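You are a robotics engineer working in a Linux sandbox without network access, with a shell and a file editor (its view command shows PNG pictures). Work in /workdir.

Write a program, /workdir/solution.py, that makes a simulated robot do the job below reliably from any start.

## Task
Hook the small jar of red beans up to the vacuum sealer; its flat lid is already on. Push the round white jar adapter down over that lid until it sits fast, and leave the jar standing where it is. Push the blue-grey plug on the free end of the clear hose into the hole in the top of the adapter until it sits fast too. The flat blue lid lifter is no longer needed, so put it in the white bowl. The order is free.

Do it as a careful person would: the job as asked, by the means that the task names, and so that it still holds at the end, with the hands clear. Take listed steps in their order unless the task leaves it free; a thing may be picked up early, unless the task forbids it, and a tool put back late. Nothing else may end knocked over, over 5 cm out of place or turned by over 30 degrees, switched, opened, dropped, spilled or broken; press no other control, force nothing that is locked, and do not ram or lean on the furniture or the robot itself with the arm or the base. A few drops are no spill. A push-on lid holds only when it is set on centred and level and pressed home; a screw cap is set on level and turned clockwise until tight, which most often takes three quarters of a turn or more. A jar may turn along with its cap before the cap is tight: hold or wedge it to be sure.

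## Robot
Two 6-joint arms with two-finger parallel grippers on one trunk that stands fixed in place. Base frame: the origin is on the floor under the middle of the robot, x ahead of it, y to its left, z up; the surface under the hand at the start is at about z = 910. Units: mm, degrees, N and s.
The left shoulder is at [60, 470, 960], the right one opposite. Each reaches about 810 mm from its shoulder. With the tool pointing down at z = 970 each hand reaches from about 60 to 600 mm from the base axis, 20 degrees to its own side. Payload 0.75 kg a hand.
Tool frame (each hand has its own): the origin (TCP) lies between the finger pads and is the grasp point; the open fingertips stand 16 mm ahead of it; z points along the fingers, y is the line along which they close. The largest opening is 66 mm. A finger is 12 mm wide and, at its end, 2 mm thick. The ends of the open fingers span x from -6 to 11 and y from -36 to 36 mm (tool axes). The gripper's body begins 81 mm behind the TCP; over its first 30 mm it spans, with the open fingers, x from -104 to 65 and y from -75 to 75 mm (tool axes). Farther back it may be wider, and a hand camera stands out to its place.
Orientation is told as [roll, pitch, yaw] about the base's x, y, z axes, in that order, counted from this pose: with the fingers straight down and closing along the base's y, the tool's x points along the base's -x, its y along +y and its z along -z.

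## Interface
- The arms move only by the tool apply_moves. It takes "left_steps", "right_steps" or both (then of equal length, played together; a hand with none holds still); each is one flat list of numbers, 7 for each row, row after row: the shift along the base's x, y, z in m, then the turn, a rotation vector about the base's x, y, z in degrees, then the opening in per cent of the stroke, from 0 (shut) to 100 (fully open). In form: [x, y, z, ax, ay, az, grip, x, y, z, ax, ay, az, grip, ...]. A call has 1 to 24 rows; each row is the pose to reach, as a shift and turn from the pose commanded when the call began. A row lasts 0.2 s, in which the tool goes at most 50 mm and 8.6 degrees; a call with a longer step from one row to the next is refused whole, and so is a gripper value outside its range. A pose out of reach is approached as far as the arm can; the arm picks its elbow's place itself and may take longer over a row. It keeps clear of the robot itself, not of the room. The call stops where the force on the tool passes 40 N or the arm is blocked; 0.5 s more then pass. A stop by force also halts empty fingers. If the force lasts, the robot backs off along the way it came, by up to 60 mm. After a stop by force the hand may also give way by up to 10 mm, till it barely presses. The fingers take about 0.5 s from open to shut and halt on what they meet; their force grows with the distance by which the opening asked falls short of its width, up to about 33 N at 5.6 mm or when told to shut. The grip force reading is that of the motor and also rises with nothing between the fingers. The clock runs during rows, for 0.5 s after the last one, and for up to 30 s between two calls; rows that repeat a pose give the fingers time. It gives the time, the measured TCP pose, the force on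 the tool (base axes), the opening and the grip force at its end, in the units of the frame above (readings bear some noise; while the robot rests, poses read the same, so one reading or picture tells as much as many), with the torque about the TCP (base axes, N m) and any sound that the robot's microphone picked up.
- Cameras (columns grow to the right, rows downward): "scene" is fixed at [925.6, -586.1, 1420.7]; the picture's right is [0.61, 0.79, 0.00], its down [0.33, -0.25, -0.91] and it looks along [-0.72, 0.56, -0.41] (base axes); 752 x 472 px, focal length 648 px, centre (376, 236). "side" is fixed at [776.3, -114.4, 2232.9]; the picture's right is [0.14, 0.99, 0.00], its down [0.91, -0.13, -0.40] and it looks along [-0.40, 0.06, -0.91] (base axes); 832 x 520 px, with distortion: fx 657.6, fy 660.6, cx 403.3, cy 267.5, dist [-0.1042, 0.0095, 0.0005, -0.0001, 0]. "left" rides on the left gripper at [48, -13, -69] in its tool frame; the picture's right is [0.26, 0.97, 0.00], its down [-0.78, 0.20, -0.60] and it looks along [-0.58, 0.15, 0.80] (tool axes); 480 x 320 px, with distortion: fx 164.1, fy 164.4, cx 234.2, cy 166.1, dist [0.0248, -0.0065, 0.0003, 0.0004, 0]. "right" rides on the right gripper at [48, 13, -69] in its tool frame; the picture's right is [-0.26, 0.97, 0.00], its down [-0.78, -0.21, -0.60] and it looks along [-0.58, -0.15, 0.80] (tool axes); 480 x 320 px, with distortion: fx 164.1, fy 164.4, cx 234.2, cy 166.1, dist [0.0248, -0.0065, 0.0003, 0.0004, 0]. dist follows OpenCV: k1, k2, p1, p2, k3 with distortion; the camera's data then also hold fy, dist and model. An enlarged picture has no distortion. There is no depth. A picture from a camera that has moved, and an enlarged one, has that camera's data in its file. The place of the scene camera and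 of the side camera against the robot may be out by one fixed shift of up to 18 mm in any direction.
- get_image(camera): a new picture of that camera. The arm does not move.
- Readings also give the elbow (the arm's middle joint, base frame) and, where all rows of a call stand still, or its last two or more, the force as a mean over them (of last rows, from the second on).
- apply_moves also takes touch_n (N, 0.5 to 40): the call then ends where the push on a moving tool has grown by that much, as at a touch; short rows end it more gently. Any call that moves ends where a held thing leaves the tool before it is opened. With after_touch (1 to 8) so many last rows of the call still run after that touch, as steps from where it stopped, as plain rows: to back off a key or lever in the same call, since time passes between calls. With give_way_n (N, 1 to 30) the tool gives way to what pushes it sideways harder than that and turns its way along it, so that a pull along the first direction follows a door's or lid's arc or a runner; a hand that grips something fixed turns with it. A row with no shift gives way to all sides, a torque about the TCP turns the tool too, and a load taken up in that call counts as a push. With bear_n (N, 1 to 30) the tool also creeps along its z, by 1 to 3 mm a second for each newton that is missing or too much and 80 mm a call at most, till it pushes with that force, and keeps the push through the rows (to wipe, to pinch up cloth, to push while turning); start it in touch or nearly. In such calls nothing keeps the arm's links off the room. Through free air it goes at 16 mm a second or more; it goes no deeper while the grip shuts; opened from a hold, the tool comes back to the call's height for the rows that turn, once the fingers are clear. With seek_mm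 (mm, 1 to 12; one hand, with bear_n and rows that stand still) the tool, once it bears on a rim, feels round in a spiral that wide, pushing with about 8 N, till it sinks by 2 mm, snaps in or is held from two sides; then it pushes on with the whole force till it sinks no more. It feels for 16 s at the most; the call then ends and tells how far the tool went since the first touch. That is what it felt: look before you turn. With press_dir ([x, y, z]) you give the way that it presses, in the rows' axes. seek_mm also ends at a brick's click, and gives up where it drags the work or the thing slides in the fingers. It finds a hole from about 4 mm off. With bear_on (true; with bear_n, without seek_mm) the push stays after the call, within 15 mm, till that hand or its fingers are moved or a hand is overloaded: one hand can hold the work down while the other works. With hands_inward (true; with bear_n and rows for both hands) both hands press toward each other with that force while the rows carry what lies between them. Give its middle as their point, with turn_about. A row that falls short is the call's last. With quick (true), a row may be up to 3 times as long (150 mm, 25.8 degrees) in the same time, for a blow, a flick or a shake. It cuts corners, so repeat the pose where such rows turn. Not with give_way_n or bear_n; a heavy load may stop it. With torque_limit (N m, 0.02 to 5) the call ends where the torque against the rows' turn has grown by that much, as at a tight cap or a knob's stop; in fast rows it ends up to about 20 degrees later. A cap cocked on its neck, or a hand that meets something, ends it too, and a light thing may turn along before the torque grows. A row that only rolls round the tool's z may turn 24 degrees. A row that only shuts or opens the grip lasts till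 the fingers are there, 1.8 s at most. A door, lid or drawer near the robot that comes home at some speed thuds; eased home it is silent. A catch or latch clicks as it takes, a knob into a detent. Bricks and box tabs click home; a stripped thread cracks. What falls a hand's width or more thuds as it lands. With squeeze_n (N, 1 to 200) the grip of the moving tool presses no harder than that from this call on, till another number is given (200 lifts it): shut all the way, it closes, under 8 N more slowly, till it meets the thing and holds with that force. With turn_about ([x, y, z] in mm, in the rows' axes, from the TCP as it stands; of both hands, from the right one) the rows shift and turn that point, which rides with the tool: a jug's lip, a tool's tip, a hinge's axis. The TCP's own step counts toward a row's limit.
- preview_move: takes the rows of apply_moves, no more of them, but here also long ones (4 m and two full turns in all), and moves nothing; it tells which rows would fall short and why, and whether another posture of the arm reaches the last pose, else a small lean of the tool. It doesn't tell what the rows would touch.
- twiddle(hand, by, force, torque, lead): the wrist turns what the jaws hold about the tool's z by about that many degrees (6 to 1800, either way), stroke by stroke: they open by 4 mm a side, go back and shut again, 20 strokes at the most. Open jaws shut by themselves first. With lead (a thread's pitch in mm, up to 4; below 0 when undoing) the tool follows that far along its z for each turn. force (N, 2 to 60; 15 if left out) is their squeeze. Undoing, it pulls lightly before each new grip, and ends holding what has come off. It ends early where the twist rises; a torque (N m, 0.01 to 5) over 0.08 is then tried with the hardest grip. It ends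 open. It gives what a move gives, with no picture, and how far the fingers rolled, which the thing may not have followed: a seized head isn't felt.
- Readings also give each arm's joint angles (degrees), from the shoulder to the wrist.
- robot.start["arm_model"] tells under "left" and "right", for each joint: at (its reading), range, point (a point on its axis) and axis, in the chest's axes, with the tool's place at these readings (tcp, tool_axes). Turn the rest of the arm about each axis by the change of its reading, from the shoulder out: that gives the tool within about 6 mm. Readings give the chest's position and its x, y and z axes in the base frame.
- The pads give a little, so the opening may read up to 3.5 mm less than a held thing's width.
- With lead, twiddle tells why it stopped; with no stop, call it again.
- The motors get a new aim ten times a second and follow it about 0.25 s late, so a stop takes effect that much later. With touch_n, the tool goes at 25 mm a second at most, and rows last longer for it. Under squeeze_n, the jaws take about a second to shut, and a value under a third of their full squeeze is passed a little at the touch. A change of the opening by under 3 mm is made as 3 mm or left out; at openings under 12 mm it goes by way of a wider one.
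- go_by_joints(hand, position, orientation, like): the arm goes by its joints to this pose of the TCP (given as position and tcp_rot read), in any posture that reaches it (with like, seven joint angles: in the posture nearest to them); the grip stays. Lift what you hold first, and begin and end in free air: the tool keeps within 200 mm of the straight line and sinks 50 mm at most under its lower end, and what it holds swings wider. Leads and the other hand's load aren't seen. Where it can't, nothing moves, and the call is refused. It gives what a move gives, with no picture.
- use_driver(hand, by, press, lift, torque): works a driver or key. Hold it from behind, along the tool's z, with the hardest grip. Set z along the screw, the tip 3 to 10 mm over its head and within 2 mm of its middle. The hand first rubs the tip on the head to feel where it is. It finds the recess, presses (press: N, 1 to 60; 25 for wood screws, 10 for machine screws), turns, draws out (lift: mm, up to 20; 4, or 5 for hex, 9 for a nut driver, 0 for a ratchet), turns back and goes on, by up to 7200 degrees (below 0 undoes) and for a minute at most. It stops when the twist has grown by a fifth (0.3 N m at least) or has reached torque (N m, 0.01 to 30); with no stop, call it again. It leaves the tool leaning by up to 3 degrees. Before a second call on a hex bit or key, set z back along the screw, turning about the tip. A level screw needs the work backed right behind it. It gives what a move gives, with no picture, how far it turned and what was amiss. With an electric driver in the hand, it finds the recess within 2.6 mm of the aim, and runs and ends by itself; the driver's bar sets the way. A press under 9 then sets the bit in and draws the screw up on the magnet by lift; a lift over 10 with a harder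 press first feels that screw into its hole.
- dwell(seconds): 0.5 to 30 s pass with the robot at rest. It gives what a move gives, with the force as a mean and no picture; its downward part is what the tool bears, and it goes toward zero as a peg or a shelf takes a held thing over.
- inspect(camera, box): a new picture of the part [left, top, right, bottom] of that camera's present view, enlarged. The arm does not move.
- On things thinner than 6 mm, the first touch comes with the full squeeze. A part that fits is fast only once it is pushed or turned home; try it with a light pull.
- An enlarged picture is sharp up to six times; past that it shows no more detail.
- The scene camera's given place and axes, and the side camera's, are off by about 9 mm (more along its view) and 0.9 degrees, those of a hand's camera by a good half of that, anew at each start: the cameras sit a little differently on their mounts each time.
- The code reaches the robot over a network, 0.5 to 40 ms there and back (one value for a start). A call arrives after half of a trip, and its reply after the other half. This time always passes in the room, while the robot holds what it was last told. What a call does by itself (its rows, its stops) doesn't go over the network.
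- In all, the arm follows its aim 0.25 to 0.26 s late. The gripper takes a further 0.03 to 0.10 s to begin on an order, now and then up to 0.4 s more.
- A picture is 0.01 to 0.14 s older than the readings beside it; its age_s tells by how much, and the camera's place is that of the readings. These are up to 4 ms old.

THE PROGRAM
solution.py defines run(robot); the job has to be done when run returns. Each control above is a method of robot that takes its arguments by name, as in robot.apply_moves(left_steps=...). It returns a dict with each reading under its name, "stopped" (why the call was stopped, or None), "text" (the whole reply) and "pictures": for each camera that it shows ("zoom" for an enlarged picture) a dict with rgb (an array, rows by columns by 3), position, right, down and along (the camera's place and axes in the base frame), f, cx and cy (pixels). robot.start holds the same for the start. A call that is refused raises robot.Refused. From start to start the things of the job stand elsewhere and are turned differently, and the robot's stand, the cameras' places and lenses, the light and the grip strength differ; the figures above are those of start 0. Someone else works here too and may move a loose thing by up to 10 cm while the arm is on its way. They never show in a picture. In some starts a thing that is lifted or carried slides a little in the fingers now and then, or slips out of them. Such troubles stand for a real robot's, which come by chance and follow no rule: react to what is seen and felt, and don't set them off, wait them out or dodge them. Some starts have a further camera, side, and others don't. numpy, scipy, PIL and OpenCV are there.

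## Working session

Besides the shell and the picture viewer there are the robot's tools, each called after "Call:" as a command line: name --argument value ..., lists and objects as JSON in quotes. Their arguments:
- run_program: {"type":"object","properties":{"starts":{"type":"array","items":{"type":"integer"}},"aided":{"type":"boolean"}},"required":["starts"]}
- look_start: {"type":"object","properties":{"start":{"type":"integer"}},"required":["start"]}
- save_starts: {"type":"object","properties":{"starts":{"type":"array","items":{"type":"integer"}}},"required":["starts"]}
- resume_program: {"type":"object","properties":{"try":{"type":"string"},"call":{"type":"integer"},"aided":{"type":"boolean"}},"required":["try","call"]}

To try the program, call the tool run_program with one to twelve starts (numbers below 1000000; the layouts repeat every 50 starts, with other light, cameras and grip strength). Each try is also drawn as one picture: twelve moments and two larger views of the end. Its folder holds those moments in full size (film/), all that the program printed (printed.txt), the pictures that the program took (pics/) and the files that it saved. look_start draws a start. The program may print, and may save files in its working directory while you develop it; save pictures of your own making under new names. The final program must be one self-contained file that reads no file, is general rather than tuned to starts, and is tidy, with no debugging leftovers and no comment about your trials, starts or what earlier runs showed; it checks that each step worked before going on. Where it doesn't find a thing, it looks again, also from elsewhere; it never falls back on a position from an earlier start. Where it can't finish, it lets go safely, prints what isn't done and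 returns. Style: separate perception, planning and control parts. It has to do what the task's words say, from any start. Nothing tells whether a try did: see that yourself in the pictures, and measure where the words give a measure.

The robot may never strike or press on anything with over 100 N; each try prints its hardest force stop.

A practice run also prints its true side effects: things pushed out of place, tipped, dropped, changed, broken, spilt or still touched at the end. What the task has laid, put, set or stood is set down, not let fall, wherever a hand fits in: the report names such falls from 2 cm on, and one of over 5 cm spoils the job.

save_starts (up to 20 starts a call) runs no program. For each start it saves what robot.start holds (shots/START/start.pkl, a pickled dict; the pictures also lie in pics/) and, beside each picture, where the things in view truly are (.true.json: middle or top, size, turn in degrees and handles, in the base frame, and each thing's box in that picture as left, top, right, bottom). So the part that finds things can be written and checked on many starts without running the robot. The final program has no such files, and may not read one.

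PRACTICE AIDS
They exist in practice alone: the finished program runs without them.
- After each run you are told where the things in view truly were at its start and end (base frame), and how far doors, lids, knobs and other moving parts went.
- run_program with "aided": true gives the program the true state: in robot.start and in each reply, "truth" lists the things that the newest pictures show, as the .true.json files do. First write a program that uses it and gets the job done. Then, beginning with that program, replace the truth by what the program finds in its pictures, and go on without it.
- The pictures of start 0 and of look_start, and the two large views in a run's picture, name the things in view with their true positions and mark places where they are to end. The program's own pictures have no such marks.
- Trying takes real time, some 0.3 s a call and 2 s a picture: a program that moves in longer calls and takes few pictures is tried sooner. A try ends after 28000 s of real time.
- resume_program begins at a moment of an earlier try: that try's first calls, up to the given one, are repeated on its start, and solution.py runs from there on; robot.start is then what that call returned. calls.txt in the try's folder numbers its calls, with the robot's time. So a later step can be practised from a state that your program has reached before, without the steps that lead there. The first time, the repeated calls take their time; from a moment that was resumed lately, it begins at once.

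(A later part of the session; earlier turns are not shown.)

```bash
cd /workdir && ls -la . src tools exp && cat src/p0_geom.py src/p1_fit.py
```

```text
.:
total 56
drwxr-xr-x 10 agent agent 4096 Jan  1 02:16 .
drwxr-xr-x 22 root  root  4096 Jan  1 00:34 ..
drwxr-xr-x  2 agent agent 4096 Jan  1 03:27 exp
drwxr-xr-x  2 agent agent 4096 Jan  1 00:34 pics
drwxr-xr-x 17 agent agent 4096 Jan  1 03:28 runs
drwxr-xr-x 52 agent agent 4096 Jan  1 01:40 shots
-rw-r--r--  1 agent agent 8213 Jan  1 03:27 solution.py
drwxr-xr-x  2 agent agent 4096 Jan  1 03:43 src
drwxr-xr-x  3 agent agent 4096 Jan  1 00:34 start0
drwxr-xr-x  2 agent agent 4096 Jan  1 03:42 tools
drwxr-xr-x  2 agent agent 4096 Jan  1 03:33 view

exp:
total 56
drwxr-xr-x  2 agent agent 4096 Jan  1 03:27 .
drwxr-xr-x 10 agent agent 4096 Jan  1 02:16 ..
-rw-r--r--  1 agent agent  913 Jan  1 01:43 e1.py
-rw-r--r--  1 agent agent 1305 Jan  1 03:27 e10.py
-rw-r--r--  1 agent agent 1456 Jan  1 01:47 e2.py
-rw-r--r--  1 agent agent 1091 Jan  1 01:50 e3.py
-rw-r--r--  1 agent agent 1527 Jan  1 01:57 e4.py
-rw-r--r--  1 agent agent  773 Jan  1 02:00 e5.py
-rw-r--r--  1 agent agent  465 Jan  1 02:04 e6.py
-rw-r--r--  1 agent agent 1001 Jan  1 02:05 e7.py
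-rw-r--r--  1 agent agent  470 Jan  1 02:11 e8.py
-rw-r--r--  1 agent agent  689 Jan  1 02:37 e9.py
-rw-r--r--  1 agent agent 6908 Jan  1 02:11 lib.py

src:
total 52
drwxr-xr-x  2 agent agent  4096 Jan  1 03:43 .
drwxr-xr-x 10 agent agent  4096 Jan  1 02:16 ..
-rw-r--r--  1 agent agent  2000 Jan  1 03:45 p0_geom.py
-rw-r--r--  1 agent agent 13897 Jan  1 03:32 p1_fit.py
-rw-r--r--  1 agent agent  6595 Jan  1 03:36 p2_models.py
-rw-r--r--  1 agent agent 13278 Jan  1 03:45 p4_plan.py

tools:
total 36
drwxr-xr-x  2 agent agent 4096 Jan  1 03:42 .
drwxr-xr-x 10 agent agent 4096 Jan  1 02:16 ..
-rw-r--r--  1 agent agent 2090 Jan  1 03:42 dev.py
-rw-r--r--  1 agent agent  917 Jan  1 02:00 gl.py
-rw-r--r--  1 agent agent  573 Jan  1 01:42 grid.py
-rw-r--r--  1 agent agent 1091 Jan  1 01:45 kin.py
-rw-r--r--  1 agent agent  632 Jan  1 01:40 mont.py
-rw-r--r--  1 agent agent  806 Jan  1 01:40 overview.py
-rw-r--r--  1 agent agent 2603 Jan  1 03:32 shape.py
import itertools

import cv2
import numpy as np
from scipy.spatial.transform import Rotation

UP = np.array([0.0, 0.0, 1.0])
TABLE = 910.0


# ---------------------------------------------------------------- geometry

def unit(v):
    v = np.asarray(v, float)
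    return v / max(np.linalg.norm(v), 1e-12)


def turn(vector):
    """Rotation matrix of a rotation vector in degrees."""
    return Rotation.from_rotvec(np.asarray(vector, float), degrees=True).as_matrix()


def turn_vector(matrix):
    return Rotation.from_matrix(matrix).as_rotvec(degrees=True)


def turn_between(a, b):
    """Smallest rotation that takes direction a to direction b."""
    return turn(unit(np.cross(a, b)) * angle_between(a, b))


def angle_between(a, b):
    return np.degrees(np.arctan2(np.linalg.norm(np.cross(a, b)), np.dot(a, b)))


def level(heading):
    """Horizontal unit vector with this heading in degrees."""
    return np.array([np.cos(np.radians(heading)), np.sin(np.radians(heading)), 0.0])


def heading_of(v):
    return np.degrees(np.arctan2(v[1], v[0]))


def flat(v):
    return np.array([v[0], v[1], 0.0])


def norm(v):
    return float(np.linalg.norm(v))


class Pose:
    """A rigid placement: origin p and axes R."""

    def __init__(self, p=(0, 0, 0), R=None):
        self.p = np.array(p, float)
        self.R = np.eye(3) if R is None else np.array(R, float)

    def __mul__(self, other):
        return Pose(self.at(other.p), self.R @ other.R)

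    def at(self, points):
        return np.asarray(points, float) @ self.R.T + self.p

    def inverse(self):
        return Pose(-self.R.T @ self.p, self.R.T)

    def moved(self, shift, rotation=None):
        return Pose(self.p + shift, self.R if rotation is None else turn(rotation) @ self.R)

    @property
    def axis(self):
        return self.R[:, 2]


def lying(heading):
    """Axes of a long thing flat on the table: x up, z along this heading."""
    return np.column_stack([UP, np.cross(level(heading), UP), level(heading)])


# ------------------------------------------------- perception: contour fitting

class View:
    """An undistorted picture with its camera."""

    def __init__(self, rgb, f, centre, pose):
        self.rgb, self.f, self.centre, self.pose = rgb, f, np.array(centre, float), pose
        self.size = np.array(rgb.shape[1::-1])
        self.hidden = np.zeros(rgb.shape[:2], np.uint8)
        self.light = np.log(rgb.astype(np.float32) + 12)
        self._edge_maps = {}

    @classmethod
    def of(cls, picture):
        axes = np.column_stack([picture["right"], picture["down"], picture["along"]])
        return cls(picture["rgb"], picture["f"], (picture["cx"], picture["cy"]),
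                   Pose(picture["position"], Rotation.from_matrix(axes).as_matrix()))

    def shrunk(self, factor):
        if factor > 0.9:
            return self
        small = cv2.resize(self.rgb, None, fx=factor, fy=factor, interpolation=cv2.INTER_AREA)
        view = View(small, self.f * factor, (self.centre + 0.5) * factor - 0.5, self.pose)
        view.hidden = cv2.resize(self.hidden, small.shape[1::-1], interpolation=cv2.INTER_NEAREST)
        return view

    def project(self, points):
        local = (np.asarray(points, float) - self.pose.p) @ self.pose.R
        return self.centre + self.f * local[..., :2] / np.maximum(local[..., 2:], 1.0)

    def depth(self, points):
        return (np.asarray(points, float) - self.pose.p) @ self.pose.axis

    def ray(self, pixel):
        return unit(self.pose.R @ np.append((np.asarray(pixel) - self.centre) / self.f, 1))

    def on_plane(self, pixel, height):
        ray = self.ray(pixel)
        return self.pose.p + ray * (height - self.pose.p[2]) / min(ray[2], -1e-3)

    def shows(self, pixels):
        """Which pixels lie in the picture and are not covered."""
        inside = np.all((pixels > 2) & (pixels < self.size - 3), axis=-1)
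        at = np.clip(pixels, 0, self.size - 1).astype(int)
        return inside & (self.hidden[at[..., 1], at[..., 0]] == 0)

    def cover(self, points, margin=3):
        """Marks the convex solid with these corners as hiding what lies behind it."""
        points = points[self.depth(points) > 3]
        if len(points) > 2:
            hull = cv2.convexHull(np.clip(self.project(points), -2e4, 2e4).astype(np.int32))
            cv2.fillConvexPoly(self.hidden, hull, 1)
            cv2.polylines(self.hidden, [hull], True, 1, 2 * margin)

    def sample(self, image, pixels):
        pixels = pixels.astype(np.float32)
        return cv2.remap(image, pixels[..., 0], pixels[..., 1], cv2.INTER_LINEAR,
                         borderMode=cv2.BORDER_REPLICATE)

    def edge_maps(self, cue, blur):
        """Edge evidence for 16 directions of the outward normal, widened to about blur pixels."""
        if (cue, blur) not in self._edge_maps:
            smooth = cv2.GaussianBlur(self.light, (0, 0), 0.6 + 0.25 * blur)
            gy, gx = np.gradient(smooth, axis=(0, 1))
            maps = []
            for k in range(16):
                c, s = np.float32(np.cos(k * np.pi / 8)), np.float32(np.sin(k * np.pi / 8))
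                found = edge_evidence(c * gx + s * gy, c * gy - s * gx, cue)
                found = cv2.dilate(found, np.ones((blur | 1, blur | 1), np.uint8))
                found -= 0.8 * cv2.blur(found, (6 * blur + 7,) * 2)
                found[self.hidden > 0] = 0.08
                maps.append(np.pad(found[1:-1, 1:-1], 1, constant_values=0.08))
            self._edge_maps[cue, blur] = np.array(maps)
        return self._edge_maps[cue, blur]


def edge_strength(slope, cue):
    """How well a colour slope (outward, per pixel) suits a thing with this look."""
    if cue == "dark":
        return slope.mean(-1)
    if cue == "blue":
        return 3.0 * (slope[..., 0] - slope[..., 2]) + 0.15 * np.abs(slope.mean(-1))
    return np.sqrt(np.mean(slope ** 2, axis=-1))


def edge_evidence(across, along, cue):
    """0 to 1: a clear edge that runs in the expected direction."""
    strength = edge_strength(across, cue) - 1.5 * np.abs(edge_strength(along, cue))
    strength = np.maximum(strength - 0.002, 0)
    return strength / (strength + 0.012)


class Part:
    """A convex piece of a thing, or a mark on it. Its outline counts where keep(points, camera) holds."""

    def __init__(self, corners, cue="any", keep=None, mark=False, weight=1.0):
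        self.corners = np.asarray(corners, float)
        self.cue, self.keep, self.mark, self.weight = cue, keep, mark, weight
        self.height = self.corners[:, 2].mean()


def lathe(profile, count=72):
    """Corners of the solid of revolution through these (radius, height) pairs."""
    return loft([(r, r, z) for r, z in profile], count)


def loft(sections, count=32, squareness=2.0):
    """Corners of a solid along z through these (half x, half y, z) superellipses."""
    angles = np.linspace(0, 2 * np.pi, count, endpoint=False)
    ring = np.column_stack([np.cos(angles), np.sin(angles)])
    ring /= np.linalg.norm(ring, squareness, axis=1, keepdims=True)
    return np.concatenate([np.column_stack([ring * [x, y], np.full(count, z)]) for x, y, z in sections])


def box(xs, ys, zs):
    return np.array([[x, y, z] for x in xs for y in ys for z in zs], float)


class Outline:
    """Points on the visible contours of a model (parts stacked along its z) in one view."""

    def __init__(self, view, model, pose, spacing=4.0):
        eye = pose.inverse().at(view.pose.p)
        hulls, pieces = [], []
        for part in model:
            corners = pose.at(part.corners)
            pixels = view.project(corners)
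            order = cv2.convexHull(pixels.astype(np.float32), returnPoints=False)[:, 0]
            hulls.append(pixels[order])
            if len(order) < 3 or view.depth(corners).min() < 5:
                pieces.append((np.zeros((0, 3)), np.zeros((0, 2))))
            else:
                pieces.append(self._walk(part.corners[order], pixels[order], view.depth(corners[order]), spacing))
        points, normals, cues, weights, owners = [], [], [], [], []
        for index, (part, (local, normal)) in enumerate(zip(model, pieces)):
            pixels = view.project(pose.at(local))
            seen = np.ones(len(local), bool) if part.keep is None else part.keep(local, eye)
            for other, hull in zip(model, hulls):
                in_front = (other.height - part.height) * (eye[2] - part.height) > 0
                if in_front and not (part.mark or other.mark):
                    seen &= ~self._inside(hull, pixels)
            points.append(local[seen])
            normals.append(normal[seen])
            cues += [part.cue] * seen.sum()
            weights += [part.weight] * seen.sum()
            owners += [index] * seen.sum()
        self.points = pose.at(np.concatenate(points))
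        self.normals, self.cues = np.concatenate(normals), np.array(cues)
        self.weights, self.owners = np.array(weights), np.array(owners)
        self.pixels = view.project(self.points)

    @staticmethod
    def _walk(corners, pixels, depths, spacing):
        sides = np.roll(pixels, -1, 0) - pixels
        lengths = np.linalg.norm(sides, axis=1) + 1e-9
        ends = np.cumsum(lengths)
        count = int(np.clip(ends[-1] / spacing, 12, 400))
        steps = (np.arange(count) + 0.5) * ends[-1] / count
        side = np.searchsorted(ends, steps)
        share = 1 - (ends[side] - steps) / lengths[side]
        after = (side + 1) % len(corners)
        share = (share / depths[after] / (share / depths[after] + (1 - share) / depths[side]))[:, None]
        normals = sides[side, ::-1] * [1, -1] / lengths[side, None]
        return corners[side] * (1 - share) + corners[after] * share, normals

    @staticmethod
    def _inside(hull, pixels):
        sides = np.roll(hull, -1, 0) - hull
        normals = sides[:, ::-1] * [1, -1] / (np.linalg.norm(sides, axis=1)[:, None] + 1e-9)
        return np.all(pixels @ normals.T - np.sum(hull * normals, axis=1) < 1.0, axis=1)


def rate_shifts(view, model, pose, shifts, blur):
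    """Edge evidence for the model at each of these shifts from its pose."""
    outline = Outline(view, model, pose)
    if len(outline.points) < 8:
        return np.zeros(len(shifts))
    pick = np.unique(np.linspace(0, len(outline.points) - 1, 140).astype(int))
    bins = np.round(np.arctan2(outline.normals[pick, 1], outline.normals[pick, 0]) * 8 / np.pi).astype(int) % 16
    pixels = np.clip(np.round(view.project(outline.points[pick] + shifts[:, None])), 0, view.size - 1).astype(int)
    total = np.zeros(len(shifts))
    for cue in set(outline.cues[pick]):
        of = outline.cues[pick] == cue
        total += view.edge_maps(cue, blur)[bins[of], pixels[:, of, 1], pixels[:, of, 0]] @ outline.weights[pick][of]
    return total / outline.weights[pick].sum()


def edge_profiles(view, outline, reach):
    """Edge evidence and strength along each contour point's normal, every half pixel."""
    offsets = np.arange(-reach - 0.5, reach + 0.6, 0.5)
    smooth = cv2.GaussianBlur(view.light, (0, 0), 0.8)
    centres = outline.pixels[:, None] + offsets[None, :, None] * outline.normals[:, None]
    tangents = outline.normals[:, None, ::-1] * [1, -1]
    strips = [view.sample(smooth, centres + k * tangents) for k in (-1.5, 0, 1.5)]
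    mean = sum(strips) / 3
    across, along = mean[:, 2:] - mean[:, :-2], (strips[2] - strips[0])[:, 1:-1] / 3
    evidence, strength = np.zeros(across.shape[:2]), np.zeros(across.shape[:2])
    for cue in set(outline.cues):
        of = outline.cues == cue
        evidence[of] = edge_evidence(across[of], along[of], cue)
        strength[of] = edge_strength(across[of] * np.exp(mean[of, 1:-1].mean(-1, keepdims=True) / 1.5), cue)
    return offsets[1:-1], evidence * view.shows(centres[:, 1:-1]), strength


class Fit:
    """A fitted pose, the share of its outline that lies on edges and the share that is in view."""

    def __init__(self, pose, support=0.0, seen=0.0, spread=None):
        self.pose, self.support, self.seen, self.spread = pose, support, seen, spread


def refine(view, model, pose, prior, sigmas, reach=6.0):
    """Pulls the model onto the nearby edges; sigmas (mm and degrees, model axes) tie it to the prior."""
    axes = np.kron(np.eye(2), prior.R)
    stiffness = axes @ np.diag(1 / np.square(sigmas)) @ axes.T
    fit = Fit(pose)
    for tolerance in np.array([0.6, 0.45, 0.3, 0.2, 0.12, 0.1]) * reach + 0.3:
        outline = Outline(view, model, pose)
        seen = view.shows(outline.pixels)
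        if seen.sum() < 12:
            return Fit(pose)
        offsets, evidence, strength = edge_profiles(view, outline, int(2.5 * tolerance) + 2)
        left, middle, right = strength[:, :-2], strength[:, 1:-1], strength[:, 2:]
        peaks = evidence[:, 1:-1] * ((middle >= left) & (middle > right)) * seen[:, None]
        places = offsets[1:-1] + 0.25 * np.clip((right - left) / np.maximum(2 * middle - left - right, 1e-9), -1, 1)
        arms = outline.points - pose.p
        nudges = [np.broadcast_to(e, arms.shape) for e in np.eye(3)] + [np.radians(np.cross(e, arms)) for e in np.eye(3)]
        slopes = np.column_stack([np.sum((view.project(outline.points + 0.01 * n) - outline.pixels) * outline.normals, 1)
                                  for n in nudges]) / 0.01
        drift = np.concatenate([pose.p - prior.p, turn_vector(pose.R @ prior.R.T)])
        step, rows = np.zeros(6), np.arange(len(arms))
        for _ in range(5):
            likeness = peaks * np.exp(-0.5 * ((places - (slopes @ step)[:, None]) / tolerance) ** 2)
            best = likeness.argmax(1)
            weights = likeness[rows, best] * outline.weights * 0.3 / tolerance ** 2
            information = slopes.T @ (slopes * weights[:, None]) + stiffness
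            step = np.linalg.solve(information, slopes.T @ (weights * places[rows, best]) - stiffness @ drift)
        pose = pose.moved(step[:3], step[3:])
        support = np.minimum(likeness[rows, best] / 0.5, 1) @ outline.weights / outline.weights[seen].sum()
        fit = Fit(pose, support, seen.mean(), np.linalg.inv(information))
    return fit


def locate(view, model, priors, sigmas, across, deep, tries=4):
    """Best fit within `across` mm sideways and `deep` mm along the line of sight of any prior pose."""
    corners = np.concatenate([part.corners for part in model])
    sight = priors[0].at(corners.mean(0)) - view.pose.p
    if sight @ view.pose.axis < 10:
        return Fit(priors[0])
    extent = np.ptp(view.project(priors[0].at(corners)), axis=0).max()
    small = view.shrunk(110 / extent)
    shrink = small.f / view.f
    pixel = (sight @ view.pose.axis) / small.f
    side = unit(np.cross(sight, view.pose.R[:, 1]))
    count = int(np.clip(across / (2 * pixel), 1, 24))
    blur = int(np.clip(1.4 * across / count / pixel, 3, 7))
    layers = int(np.clip(deep / norm(sight) * extent * shrink / 4 + 0.7, 0, 6))
    steps = np.arange(-count, count + 1) * across / count
    depths = np.arange(-layers, layers + 1) * deep / max(layers, 1)
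    a, b, c = (g.reshape(-1, 1) for g in np.meshgrid(steps, steps, depths))
    shifts = a * side + b * np.cross(unit(sight), side) + c * unit(sight)
    rated = np.array([rate_shifts(small, model, prior, shifts, blur) for prior in priors])
    fits = []
    for _ in range(tries):
        which, index = np.unravel_index(rated.argmax(), rated.shape)
        prior = priors[which]
        fit = refine(small, model, prior.moved(shifts[index]), prior, sigmas, reach=1.0 + blur)
        if shrink < 1:
            fit = refine(view, model, fit.pose, prior, sigmas, reach=max(1.3 / shrink, 3.0))
        fits.append(fit)
        near = np.hypot(a - a[index], b - b[index]) < 1.5 * blur * pixel
        rated[which, (near & (np.abs(c - c[index]) < 1.5 * deep / max(layers, 1)))[:, 0]] = -1
    return max(fits, key=lambda fit: fit.support * min(fit.seen + 0.3, 1))
```

```bash
cd /workdir && cat src/p2_models.py
```

```text
# --------------------------------------------------- perception: thing models

KNOB_TOP, RECESS_FLOOR = 52.0, 46.7
HOLE = Pose([0, 0, RECESS_FLOOR])
FINGERTIP = np.array([5.5, 0.0, 16.0])


def above(height):
    return lambda points, eye: points[:, 2] > height


def below(height):
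    return lambda points, eye: points[:, 2] < height


def seen_from_above(height):
    return lambda points, eye: np.full(len(points), eye[2] > height)


def seen_in_recess(points, eye):
    """Whether a point on the floor of the adapter's recess shows over the rim."""
    at_rim = points + (eye - points) * (KNOB_TOP - RECESS_FLOOR) / max(eye[2] - RECESS_FLOOR, 1e-3)
    return np.hypot(at_rim[:, 0], at_rim[:, 1]) < 15.5


def fingers(opening):
    wedge = np.concatenate([box([0.5, 10.5], [0, 2], [16]), box([-14, 17.3], [3.3, 16.7], [-20])])
    return [Part((wedge + [0, opening / 2, 0]) * [1, side, 1], "dark", above(-15)) for side in (-1, 1)]


def finger_solids(opening):
    solid = np.concatenate([box([0.5, 10.5], [0, 2], [16]), box([-22, 20], [4, 22], [-35]),
                            box([-29, 28], [6, 26], [-55])])
    return [(solid + [0, opening / 2, 0]) * [1, side, 1] for side in (-1, 1)]


def redness(light):
    return light[..., 0] - light[..., 1] - np.abs(light[..., 1] - light[..., 2])


def blueness(light):
    return (light[..., 1] + light[..., 2]) / 2 - light[..., 0]


class Kind:
    """What is known of one of the job's things: its shape, how it rests and its colour."""

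    def __init__(self, name, model, radius, rest, top, long=False, colour=None, blob=0.0):
        self.name, self.model, self.radius, self.rest, self.top = name, model, radius, rest, top
        self.long, self.colour, self.blob = long, colour, blob
        self.corners = np.concatenate([part.corners for part in model])
        self.middle = (self.corners.min(0) + self.corners.max(0)) / 2

    def placed(self, middle, axes):
        """The pose with these axes in which the thing's middle is at this point."""
        return Pose(middle - axes @ self.middle, axes)

    def resting(self, point):
        """The poses in which the thing may rest on the table at this point."""
        turns = [lying(heading) for heading in range(0, 360, 12)] if self.long else [np.eye(3)]
        return [self.placed(flat(point) + (TABLE + self.rest) * UP, axes) for axes in turns]


ADAPTER = Kind("adapter", [
    Part(lathe([(44.3, 0), (45, 1.2), (45, 12.2), (44.5, 13.7)])),
    Part(lathe([(40.8, 14), (38.5, 25.5), (37.3, 27.1), (12, 37.5)]), keep=above(15.5)),
    Part(lathe([(12.9, 42), (20.4, 47), (21.5, 50), (21.2, 51.8)]), keep=above(43)),
    Part(lathe([(16.5, KNOB_TOP)]), keep=seen_from_above(60), mark=True, weight=0.5),
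    Part(lathe([(3.5, RECESS_FLOOR)], 36), "dark", seen_in_recess, mark=True, weight=3.0),
], radius=45, rest=26, top=52)

JAR = Kind("jar", [
    Part(lathe([(34, -2.7), (34, -1), (33, 0)])),
    Part(lathe([(29.4, 0)]), mark=True, weight=0.3),
], radius=41, rest=123, top=124, colour=redness, blob=18)

BOWL = Kind("bowl", [
    Part(lathe([(34.4, 0), (34.4, 6)])),
    Part(lathe([(38.4, 8), (51.2, 18), (61.7, 30), (69.3, 44), (73.4, 58), (74.5, 67), (74, 68)]), keep=above(9)),
    Part(lathe([(73, 68)]), mark=True, weight=0.5),
], radius=75, rest=34, top=68)

LIFTER = Kind("lid lifter", [
    Part(loft([(4, 10.3, -59), (5.5, 11.8, -56.5), (5.5, 11.6, 33)], squareness=4.7) + [5.5, 0, 0], "blue", below(32)),
    Part(box([0, 3.2], [-16, 16], [34.2, 59]), "blue", lambda points, eye: np.abs(points[:, 1]) > 12),
    Part(box([0, 16], [-16, 16], [55.4, 59]), "blue",
         lambda points, eye: (points[:, 2] > 58) | (np.abs(points[:, 1]) > 15)),
], radius=61, rest=8, top=18, long=True, colour=blueness, blob=20)

PLUG = Kind("plug", [
    Part(lathe([(2.3, 0), (2.7, 8.1)], 24), "blue", below(7)),
    Part(lathe([(4.8, 8.1), (4.8, 13)], 24), "blue", below(12)),
    Part(np.concatenate([lathe([(4.8, 13)], 16),
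                         loft([(6.1, 8.5, 14.9), (6.1, 8.5, 37.3), (5, 7.4, 39)], squareness=3.7)]),
         "blue", lambda points, eye: np.hypot(points[:, 0], points[:, 1]) > 5.2),
], radius=22, rest=6, top=12, long=True, colour=blueness, blob=7)


# ---------------------------------------------- perception: where to look closer

WORK_AREA = np.array([[210.0, -460.0], [680.0, 480.0]])
CELL = 3.0


def likely_places(view, kind, area, count=3):
    """Points of the table within area ([low, high] corners) where the view suggests this thing."""
    xs, ys = (np.arange(low, high, CELL) for low, high in area.T)
    height = TABLE + (min(kind.rest, 22) if kind.colour else kind.rest)
    grid = np.stack(np.meshgrid(xs, ys, [height], indexing="ij"), -1)[:, :, 0]
    seen = view.shows(view.project(grid)) & (view.depth(grid) > 30)
    if not seen.any():
        return []
    score = (colour_score if kind.colour else outline_score)(view, kind, grid, seen)
    score[~seen] = 0
    places = []
    while len(places) < count and score.max() > 0.05:
        places.append(grid[np.unravel_index(score.argmax(), score.shape)])
        score[np.linalg.norm(grid - places[-1], axis=-1) < max(kind.radius, 35)] = 0
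    return places


def colour_score(view, kind, grid, seen):
    """How much more of the thing's colour a patch of its size has than every side of it."""
    colour = view.sample(kind.colour(view.light), view.project(grid))
    colour[~seen] = np.median(colour[seen])
    patch = cv2.GaussianBlur(colour, (0, 0), 0.7 * kind.blob / CELL)
    step = (1.5 * kind.radius + 5) / CELL
    around = [cv2.warpAffine(patch, np.array([[1, 0, step * np.cos(a)], [0, 1, step * np.sin(a)]]),
                             patch.shape[::-1], borderMode=cv2.BORDER_REFLECT)
              for a in np.arange(12) * np.pi / 6]
    return patch - np.sort(around, axis=0)[-1 if kind is PLUG else -3]


def outline_score(view, kind, grid, seen):
    """Edge evidence for the thing's outline at every point, worked out tile by tile."""
    score = np.zeros(grid.shape[:2])
    tile = int(np.clip(np.median(view.depth(grid[seen])) / 8 / CELL, 12, 40))
    for i in range(0, grid.shape[0], tile):
        for j in range(0, grid.shape[1], tile):
            part = np.s_[i:i + tile, j:j + tile]
            if seen[part].any():
                points = grid[part][seen[part]]
                pose = kind.resting(points.mean(0))[0]
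                rated = [rate_shifts(view, kind.model, pose, points - points.mean(0) + rise * UP, 3)
                         for rise in (-20, 0, 20)]
                score[part][seen[part]] = np.max(rated, axis=0)
    return score
```

```bash
cd /workdir && cat src/p4_plan.py
```

```text
# --------------------------------------------------- planning: arm kinematics

SHOULDERS = {"left": np.array([60.0, 470.0, 960.0]), "right": np.array([60.0, -470.0, 960.0])}
OTHER = {"left": "right", "right": "left"}
UPPER_ARM, FOREARM, HAND = 306.0, 300.0, 200.0
FINGERS_DOWN = np.diag([-1.0, 1.0, -1.0])
WIDE_OPEN = 66.0
MARGIN = 16.0

# Waist, shoulder lean, elbow bend, forearm roll, wrist pitch, hand roll. The lean keeps the elbow
# from swinging out behind the robot, the pitch keeps the wrist away from its singular posture.
JOINT_LIMITS = np.array([[-110, -15, 24, -150, 20, -160], [110, 78, 150, 150, 119, 160]], float)
JOINT_COMFORT = np.array([[-80, -5, 45, -50, 40, -70], [80, 60, 135, 50, 108, 70]], float)


def about_z(angle):
    c, s = np.cos(np.radians(angle)), np.sin(np.radians(angle))
    return np.array([[c, -s, 0], [s, c, 0], [0, 0, 1]])


def about_y(angle):
    c, s = np.cos(np.radians(angle)), np.sin(np.radians(angle))
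    return np.array([[c, 0, s], [0, 1, 0], [-s, 0, c]])


def tool_axes(heading, tilt):
    """Fingers leaning from straight down toward this heading, with the hand camera on the near side."""
    return about_z(heading) @ about_y(-tilt) @ FINGERS_DOWN


def tool_with(local, point, axes):
    """The tool pose with these axes that has its point `local` at `point`."""
    return Pose(point - axes @ local, axes)


def backed(tool, distance):
    return tool.moved(-distance * tool.axis)


def joints_of(side, tool):
    wrist = tool.p - HAND * tool.axis - SHOULDERS[side]
    span = np.clip(norm(wrist), 20, UPPER_ARM + FOREARM - 0.01)
    lean = angle_between(UP, wrist) - np.degrees(
        np.arccos((UPPER_ARM ** 2 + span ** 2 - FOREARM ** 2) / (2 * UPPER_ARM * span)))
    bend = np.degrees(np.arccos((span ** 2 - UPPER_ARM ** 2 - FOREARM ** 2) / (2 * UPPER_ARM * FOREARM)))
    hand = (about_z(heading_of(wrist)) @ about_y(lean + bend)).T @ tool.R
    return np.array([heading_of(wrist), lean, bend, *np.degrees([
        np.arctan2(hand[1, 2], hand[0, 2]), np.arccos(np.clip(hand[2, 2], -1, 1)), np.arctan2(hand[2, 1], -hand[2, 0])])])


def elbow_of(side, joints):
    return SHOULDERS[side] + UPPER_ARM * (about_z(joints[0]) @ about_y(joints[1]))[:, 2]


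def tool_of(side, joints):
    forearm = about_z(joints[0]) @ about_y(joints[1] + joints[2])
    axes = forearm @ about_z(joints[3]) @ about_y(joints[4]) @ about_z(joints[5])
    return Pose(elbow_of(side, joints) + FOREARM * forearm[:, 2] + HAND * axes[:, 2], axes)


def strain(side, tool):
    """0 for an easy posture, about 1 for each joint at its limit, infinite beyond."""
    joints = joints_of(side, tool)
    used = np.maximum((joints - JOINT_COMFORT) / (JOINT_LIMITS - JOINT_COMFORT), 0)
    return float(np.sum(used ** 2)) if used.max() <= 1 else np.inf


def home(side):
    return Pose(SHOULDERS[side] + [260, 0, 210], FINGERS_DOWN)


# -------------------------------------------------------- planning: collisions

def filled_box(xs, ys, zs):
    return box(*(np.linspace(low, high, int((high - low) / 26) + 2) for low, high in (xs, ys, zs)))


GRIPPER_BODY = np.concatenate([
    filled_box((-20, 20), (-76, 76), (-97, -72)),
    filled_box((20, 63), (-28, 28), (-97, -72)),
    filled_box((-121, 6), (-28, 28), (-134, -92)),
    lathe([(35, z) for z in range(-230, -120, 25)], 8),
])


def arm_points(side, tool, opening):
    """Points on the fingers, and points on the rest of the gripper and the forearm."""
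    solids = finger_solids(opening)
    tips = np.concatenate(solids + [(solid[:4] + solid[4:8]) / 2 for solid in solids])
    forearm = np.linspace(backed(tool, HAND).p, elbow_of(side, joints_of(side, tool)), 8)
    return tool.at(tips), np.concatenate([tool.at(GRIPPER_BODY), forearm - 35 * UP, forearm + 35 * UP])


class Layout:
    """Where the job's things are believed to be."""

    def __init__(self):
        self.poses = {}

    def middle(self, kind):
        return self.poses[kind].at(kind.middle)

    def obstacles(self, without):
        """Upright rings as rows of x, y, inner radius, outer radius and top."""
        rings = []
        for kind, pose in self.poses.items():
            top = pose.at(kind.corners)[:, 2].max()
            if kind in without:
                continue
            if kind is LIFTER:
                rings += [[*pose.at([0, 0, z])[:2], 0, 18, top] for z in range(-44, 45, 22)]
            elif kind is ADAPTER:
                rings += [[*pose.p[:2], 0, 22, top], [*pose.p[:2], 0, 45, top - 18]]
            elif kind is JAR:
                rings += [[*pose.p[:2], 0, 36, top], [*pose.p[:2], 0, 41, top - 26]]
            else:
                rings.append([*self.middle(kind)[:2], 70 * (kind is BOWL), kind.radius, top])
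        return np.array(rings).reshape(-1, 5)

    def gap(self, points, without=()):
        """Least distance of these points from any thing."""
        rings = self.obstacles(without)
        radii = np.linalg.norm(points[:, None, :2] - rings[:, :2], axis=-1)
        aside = np.maximum(np.maximum(rings[:, 2] - radii, radii - rings[:, 3]), 0)
        return np.hypot(aside, np.maximum(points[:, 2:] - rings[:, 4], 0)).min(initial=999)

    def clearance(self, side, tool, opening, touching=(), without=()):
        """Least distance of the arm from the table and the things, but of the fingers from those they touch."""
        tips, body = arm_points(side, tool, opening)
        return min(self.gap(tips, [*touching, *without]), self.gap(body, without), 1.5 * (body[:, 2].min() - TABLE))

    def cost(self, side, tools, opening, touching=(), without=()):
        """How awkward the worst of these tool poses is; infinite if one is out of reach or too near something."""
        worst = max(strain(side, tool) for tool in tools)
        if worst == np.inf:
            return worst
        room = min(self.clearance(side, tool, opening, touching, without) for tool in tools)
        return worst + (max(45 - room, 0) / 20) ** 2 if room > MARGIN else np.inf

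    def with_pose(self, kind, pose):
        layout = Layout()
        layout.poses = {**self.poses, kind: pose}
        return layout


# ----------------------------------------------------------- planning: grasps

class Grip:
    """Where a thing is taken, and its grasps: (awkwardness, tool pose in the thing's grip frame)."""

    def __init__(self, point, widths, opening, grasps):
        self.point, self.widths, self.opening, self.grasps = np.array(point, float), widths, opening, grasps


def round_knob():
    return [(0.0, tool_with([3.5, 0, 4], np.zeros(3), tool_axes(heading, tilt)))
            for heading in range(-105, 106, 15) for tilt in (20, 32, 44, 56)]


def across_bar(offsets, opening):
    """Grasps across a bar that lies along x, with the lower fingertip just over the table."""
    grasps = []
    for heading, lean, roll, offset in itertools.product((0, 180), range(-30, 51, 10), (0, -14, 14), offsets):
        axes = turn([roll, 0, 0]) @ tool_axes(heading, lean)
        lowest = (box([-5, 5], [-opening / 2, opening / 2], [0]) @ axes.T)[:, 2].min()
        awkward = 0.6 * (roll != 0) + 0.4 * (lean > 30) + abs(offset) / 50
        grasps.append((awkward, tool_with(FINGERTIP, np.array([offset, 0, max(-lowest - 5.5, -4.5)]), axes)))
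    return grasps


GRIPS = {
    ADAPTER: Grip([0, 0, 50], (38, 45), WIDE_OPEN, round_knob()),
    LIFTER: Grip([5.5, 0, 0], (19, 27), 38.0, across_bar((0, -30, 18), 38.0)),
    PLUG: Grip([0, 0, 29], (9.5, 19), 31.0, across_bar((0, -7), 31.0)),
}
STANDOFFS = (110.0, 40.0, 10.0)


def levelled(kind, pose):
    """The pose of a thing that rests on the table, rid of the tilt that its measurement has."""
    if not kind.long:
        return Pose(pose.at(GRIPS[kind].point) - GRIPS[kind].point)
    axes = lying(heading_of(pose.axis))
    roll = heading_of(axes.T @ pose.R[:, 0])
    return tool_with(GRIPS[kind].point, pose.at(GRIPS[kind].point), axes @ about_z(90 * round(roll / 90)))


def grip_frame(kind, pose):
    return Pose(pose.at(GRIPS[kind].point), about_z(heading_of(pose.axis) if kind.long else 0))


class Goal:
    """Poses in which a thing may end, the things that the fingers then come near, and how it may be held."""

    def __init__(self, poses, near=(), sides=("left", "right"), allows=lambda hold: True, final=True):
        self.poses, self.near, self.sides, self.allows, self.final = poses, near, sides, allows, final


class Transfer:
    """One hand's way to take a thing (grasp, in its grip frame) to an end pose."""

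    def __init__(self, side, grasp, end, final, cost):
        self.side, self.grasp, self.end, self.final, self.cost = side, grasp, end, final, cost


def best_end(layout, kind, side, hold, goal, now):
    """The goal pose, and its cost, that suits a thing held at `hold` in the tool, which is at `now`."""
    best, least = None, np.inf
    for end in goal.poses:
        tool = end * hold.inverse()
        turned = (norm(turn_vector(tool.R @ now.R.T)) / 130) ** 2
        if turned + strain(side, tool) < least:
            cost = turned + layout.cost(side, [tool, tool.moved(60 * UP)], GRIPS[kind].opening, goal.near, [kind])
            if cost < least:
                best, least = end, cost
    return best, least


def possible_picks(layout, kind, sides=("left", "right"), most_awkward=np.inf):
    """(cost, side, grasp) of every way to take the thing where it is, the easiest first."""
    frame, grip = grip_frame(kind, layout.poses[kind]), GRIPS[kind]
    picks = [(awkward + layout.cost(side, [backed(frame * grasp, d) for d in (0, 40, 100)], grip.opening, [kind]),
              side, grasp) for side in sides for awkward, grasp in grip.grasps if awkward <= most_awkward]
    return sorted((pick for pick in picks if pick[0] < np.inf), key=lambda pick: pick[0])


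def plan_direct(layout, kind, goal, picks):
    pose, best = levelled(kind, layout.poses[kind]), None
    frame = grip_frame(kind, pose)
    for pick_cost, side, grasp in picks:
        hold = (frame * grasp).inverse() * pose
        if pick_cost < (best.cost if best else np.inf) and side in goal.sides and goal.allows(hold):
            end, end_cost = best_end(layout, kind, side, hold, goal, frame * grasp)
            if end is not None and (best is None or pick_cost + end_cost < best.cost):
                best = Transfer(side, grasp, end, goal.final, pick_cost + end_cost)
    return best


def free_spots(layout, kind):
    """Resting poses on bare table among the other things, the handiest first."""
    pose = levelled(kind, layout.poses[kind])
    here = pose.at(kind.middle)
    nearest = min(layout.middle(other)[0] for other in layout.poses)
    if kind is PLUG:
        points = here + box((-30, 0, 30), (-40, 0, 40, 80), [0])
        turns, handiest = (0, 25, -25, 50, -50, 90, -90), here
    else:
        points = box(np.arange(nearest + 25, 540, 35), np.arange(-175, 250, 35), [here[2]])
        turns, handiest = ((0, 45, -45, 90) if kind.long else (0,)), np.array([400, 0, here[2]])
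    spots = [(norm(point - handiest) + abs(angle), kind.placed(point, about_z(angle) @ pose.R))
             for point in points for angle in turns
             if layout.gap(flat(point)[None], [kind]) > kind.radius + 35 and not under_hose(layout, kind, point)]
    return [spot for _, spot in sorted(spots, key=lambda spot: spot[0])]


def under_hose(layout, kind, point):
    if kind is PLUG or PLUG not in layout.poses:
        return False
    return norm(flat(point - layout.poses[PLUG].at([0, 0, 100]))) < kind.radius + 90


def plan_transfer(layout, kind, goal, later=None):
    """Straight to the goal if one grasp serves both ends, else first to a spot from which one does.

    `later` is the layout as it will be when the thing goes to its goal."""
    later = later or layout
    direct = plan_direct(later, kind, goal, possible_picks(later, kind, goal.sides))
    if direct and direct.cost < (2.6 if kind is PLUG else 4.0):
        return direct
    best, least = direct, direct.cost if direct else np.inf
    picks = possible_picks(layout, kind)[:24]
    fetched = 0
    for spot in free_spots(layout, kind):
        first = plan_direct(layout, kind, Goal([spot] if kind.long else turned_poses(spot), final=False), picks)
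        if first:
            then = later.with_pose(kind, spot)
            onward = plan_direct(then, kind, goal, possible_picks(then, kind, goal.sides, 0.0))
            fetched += 1
            if onward and max(first.cost, onward.cost) + 0.7 < least:
                best, least = first, max(first.cost, onward.cost) + 0.7
            if (best is not direct and least < 2.2) or fetched > (20 if best else 80):
                break
    return best


def turned_poses(pose, step=15):
    return [Pose(pose.p, about_z(angle) @ pose.R) for angle in range(0, 360, step)]


BOWL_REST, SEAT_DEPTH = 35.0, 16.0


def goal_of(layout, kind):
    if kind is LIFTER:
        return Goal(turned_poses(Pose(layout.poses[BOWL].p + BOWL_REST * UP, lying(0))))
    if kind is ADAPTER:
        return Goal(turned_poses(Pose(layout.poses[JAR].p - SEAT_DEPTH * UP)), [JAR], ["left"])
    return Goal(turned_poses(Pose(layout.poses[ADAPTER].at(HOLE.p)), 10), [ADAPTER], ["left"],
                allows=lambda hold: hold.axis[0] < -0.5 and abs(hold.R[1, :2]).max() > 0.99)
```

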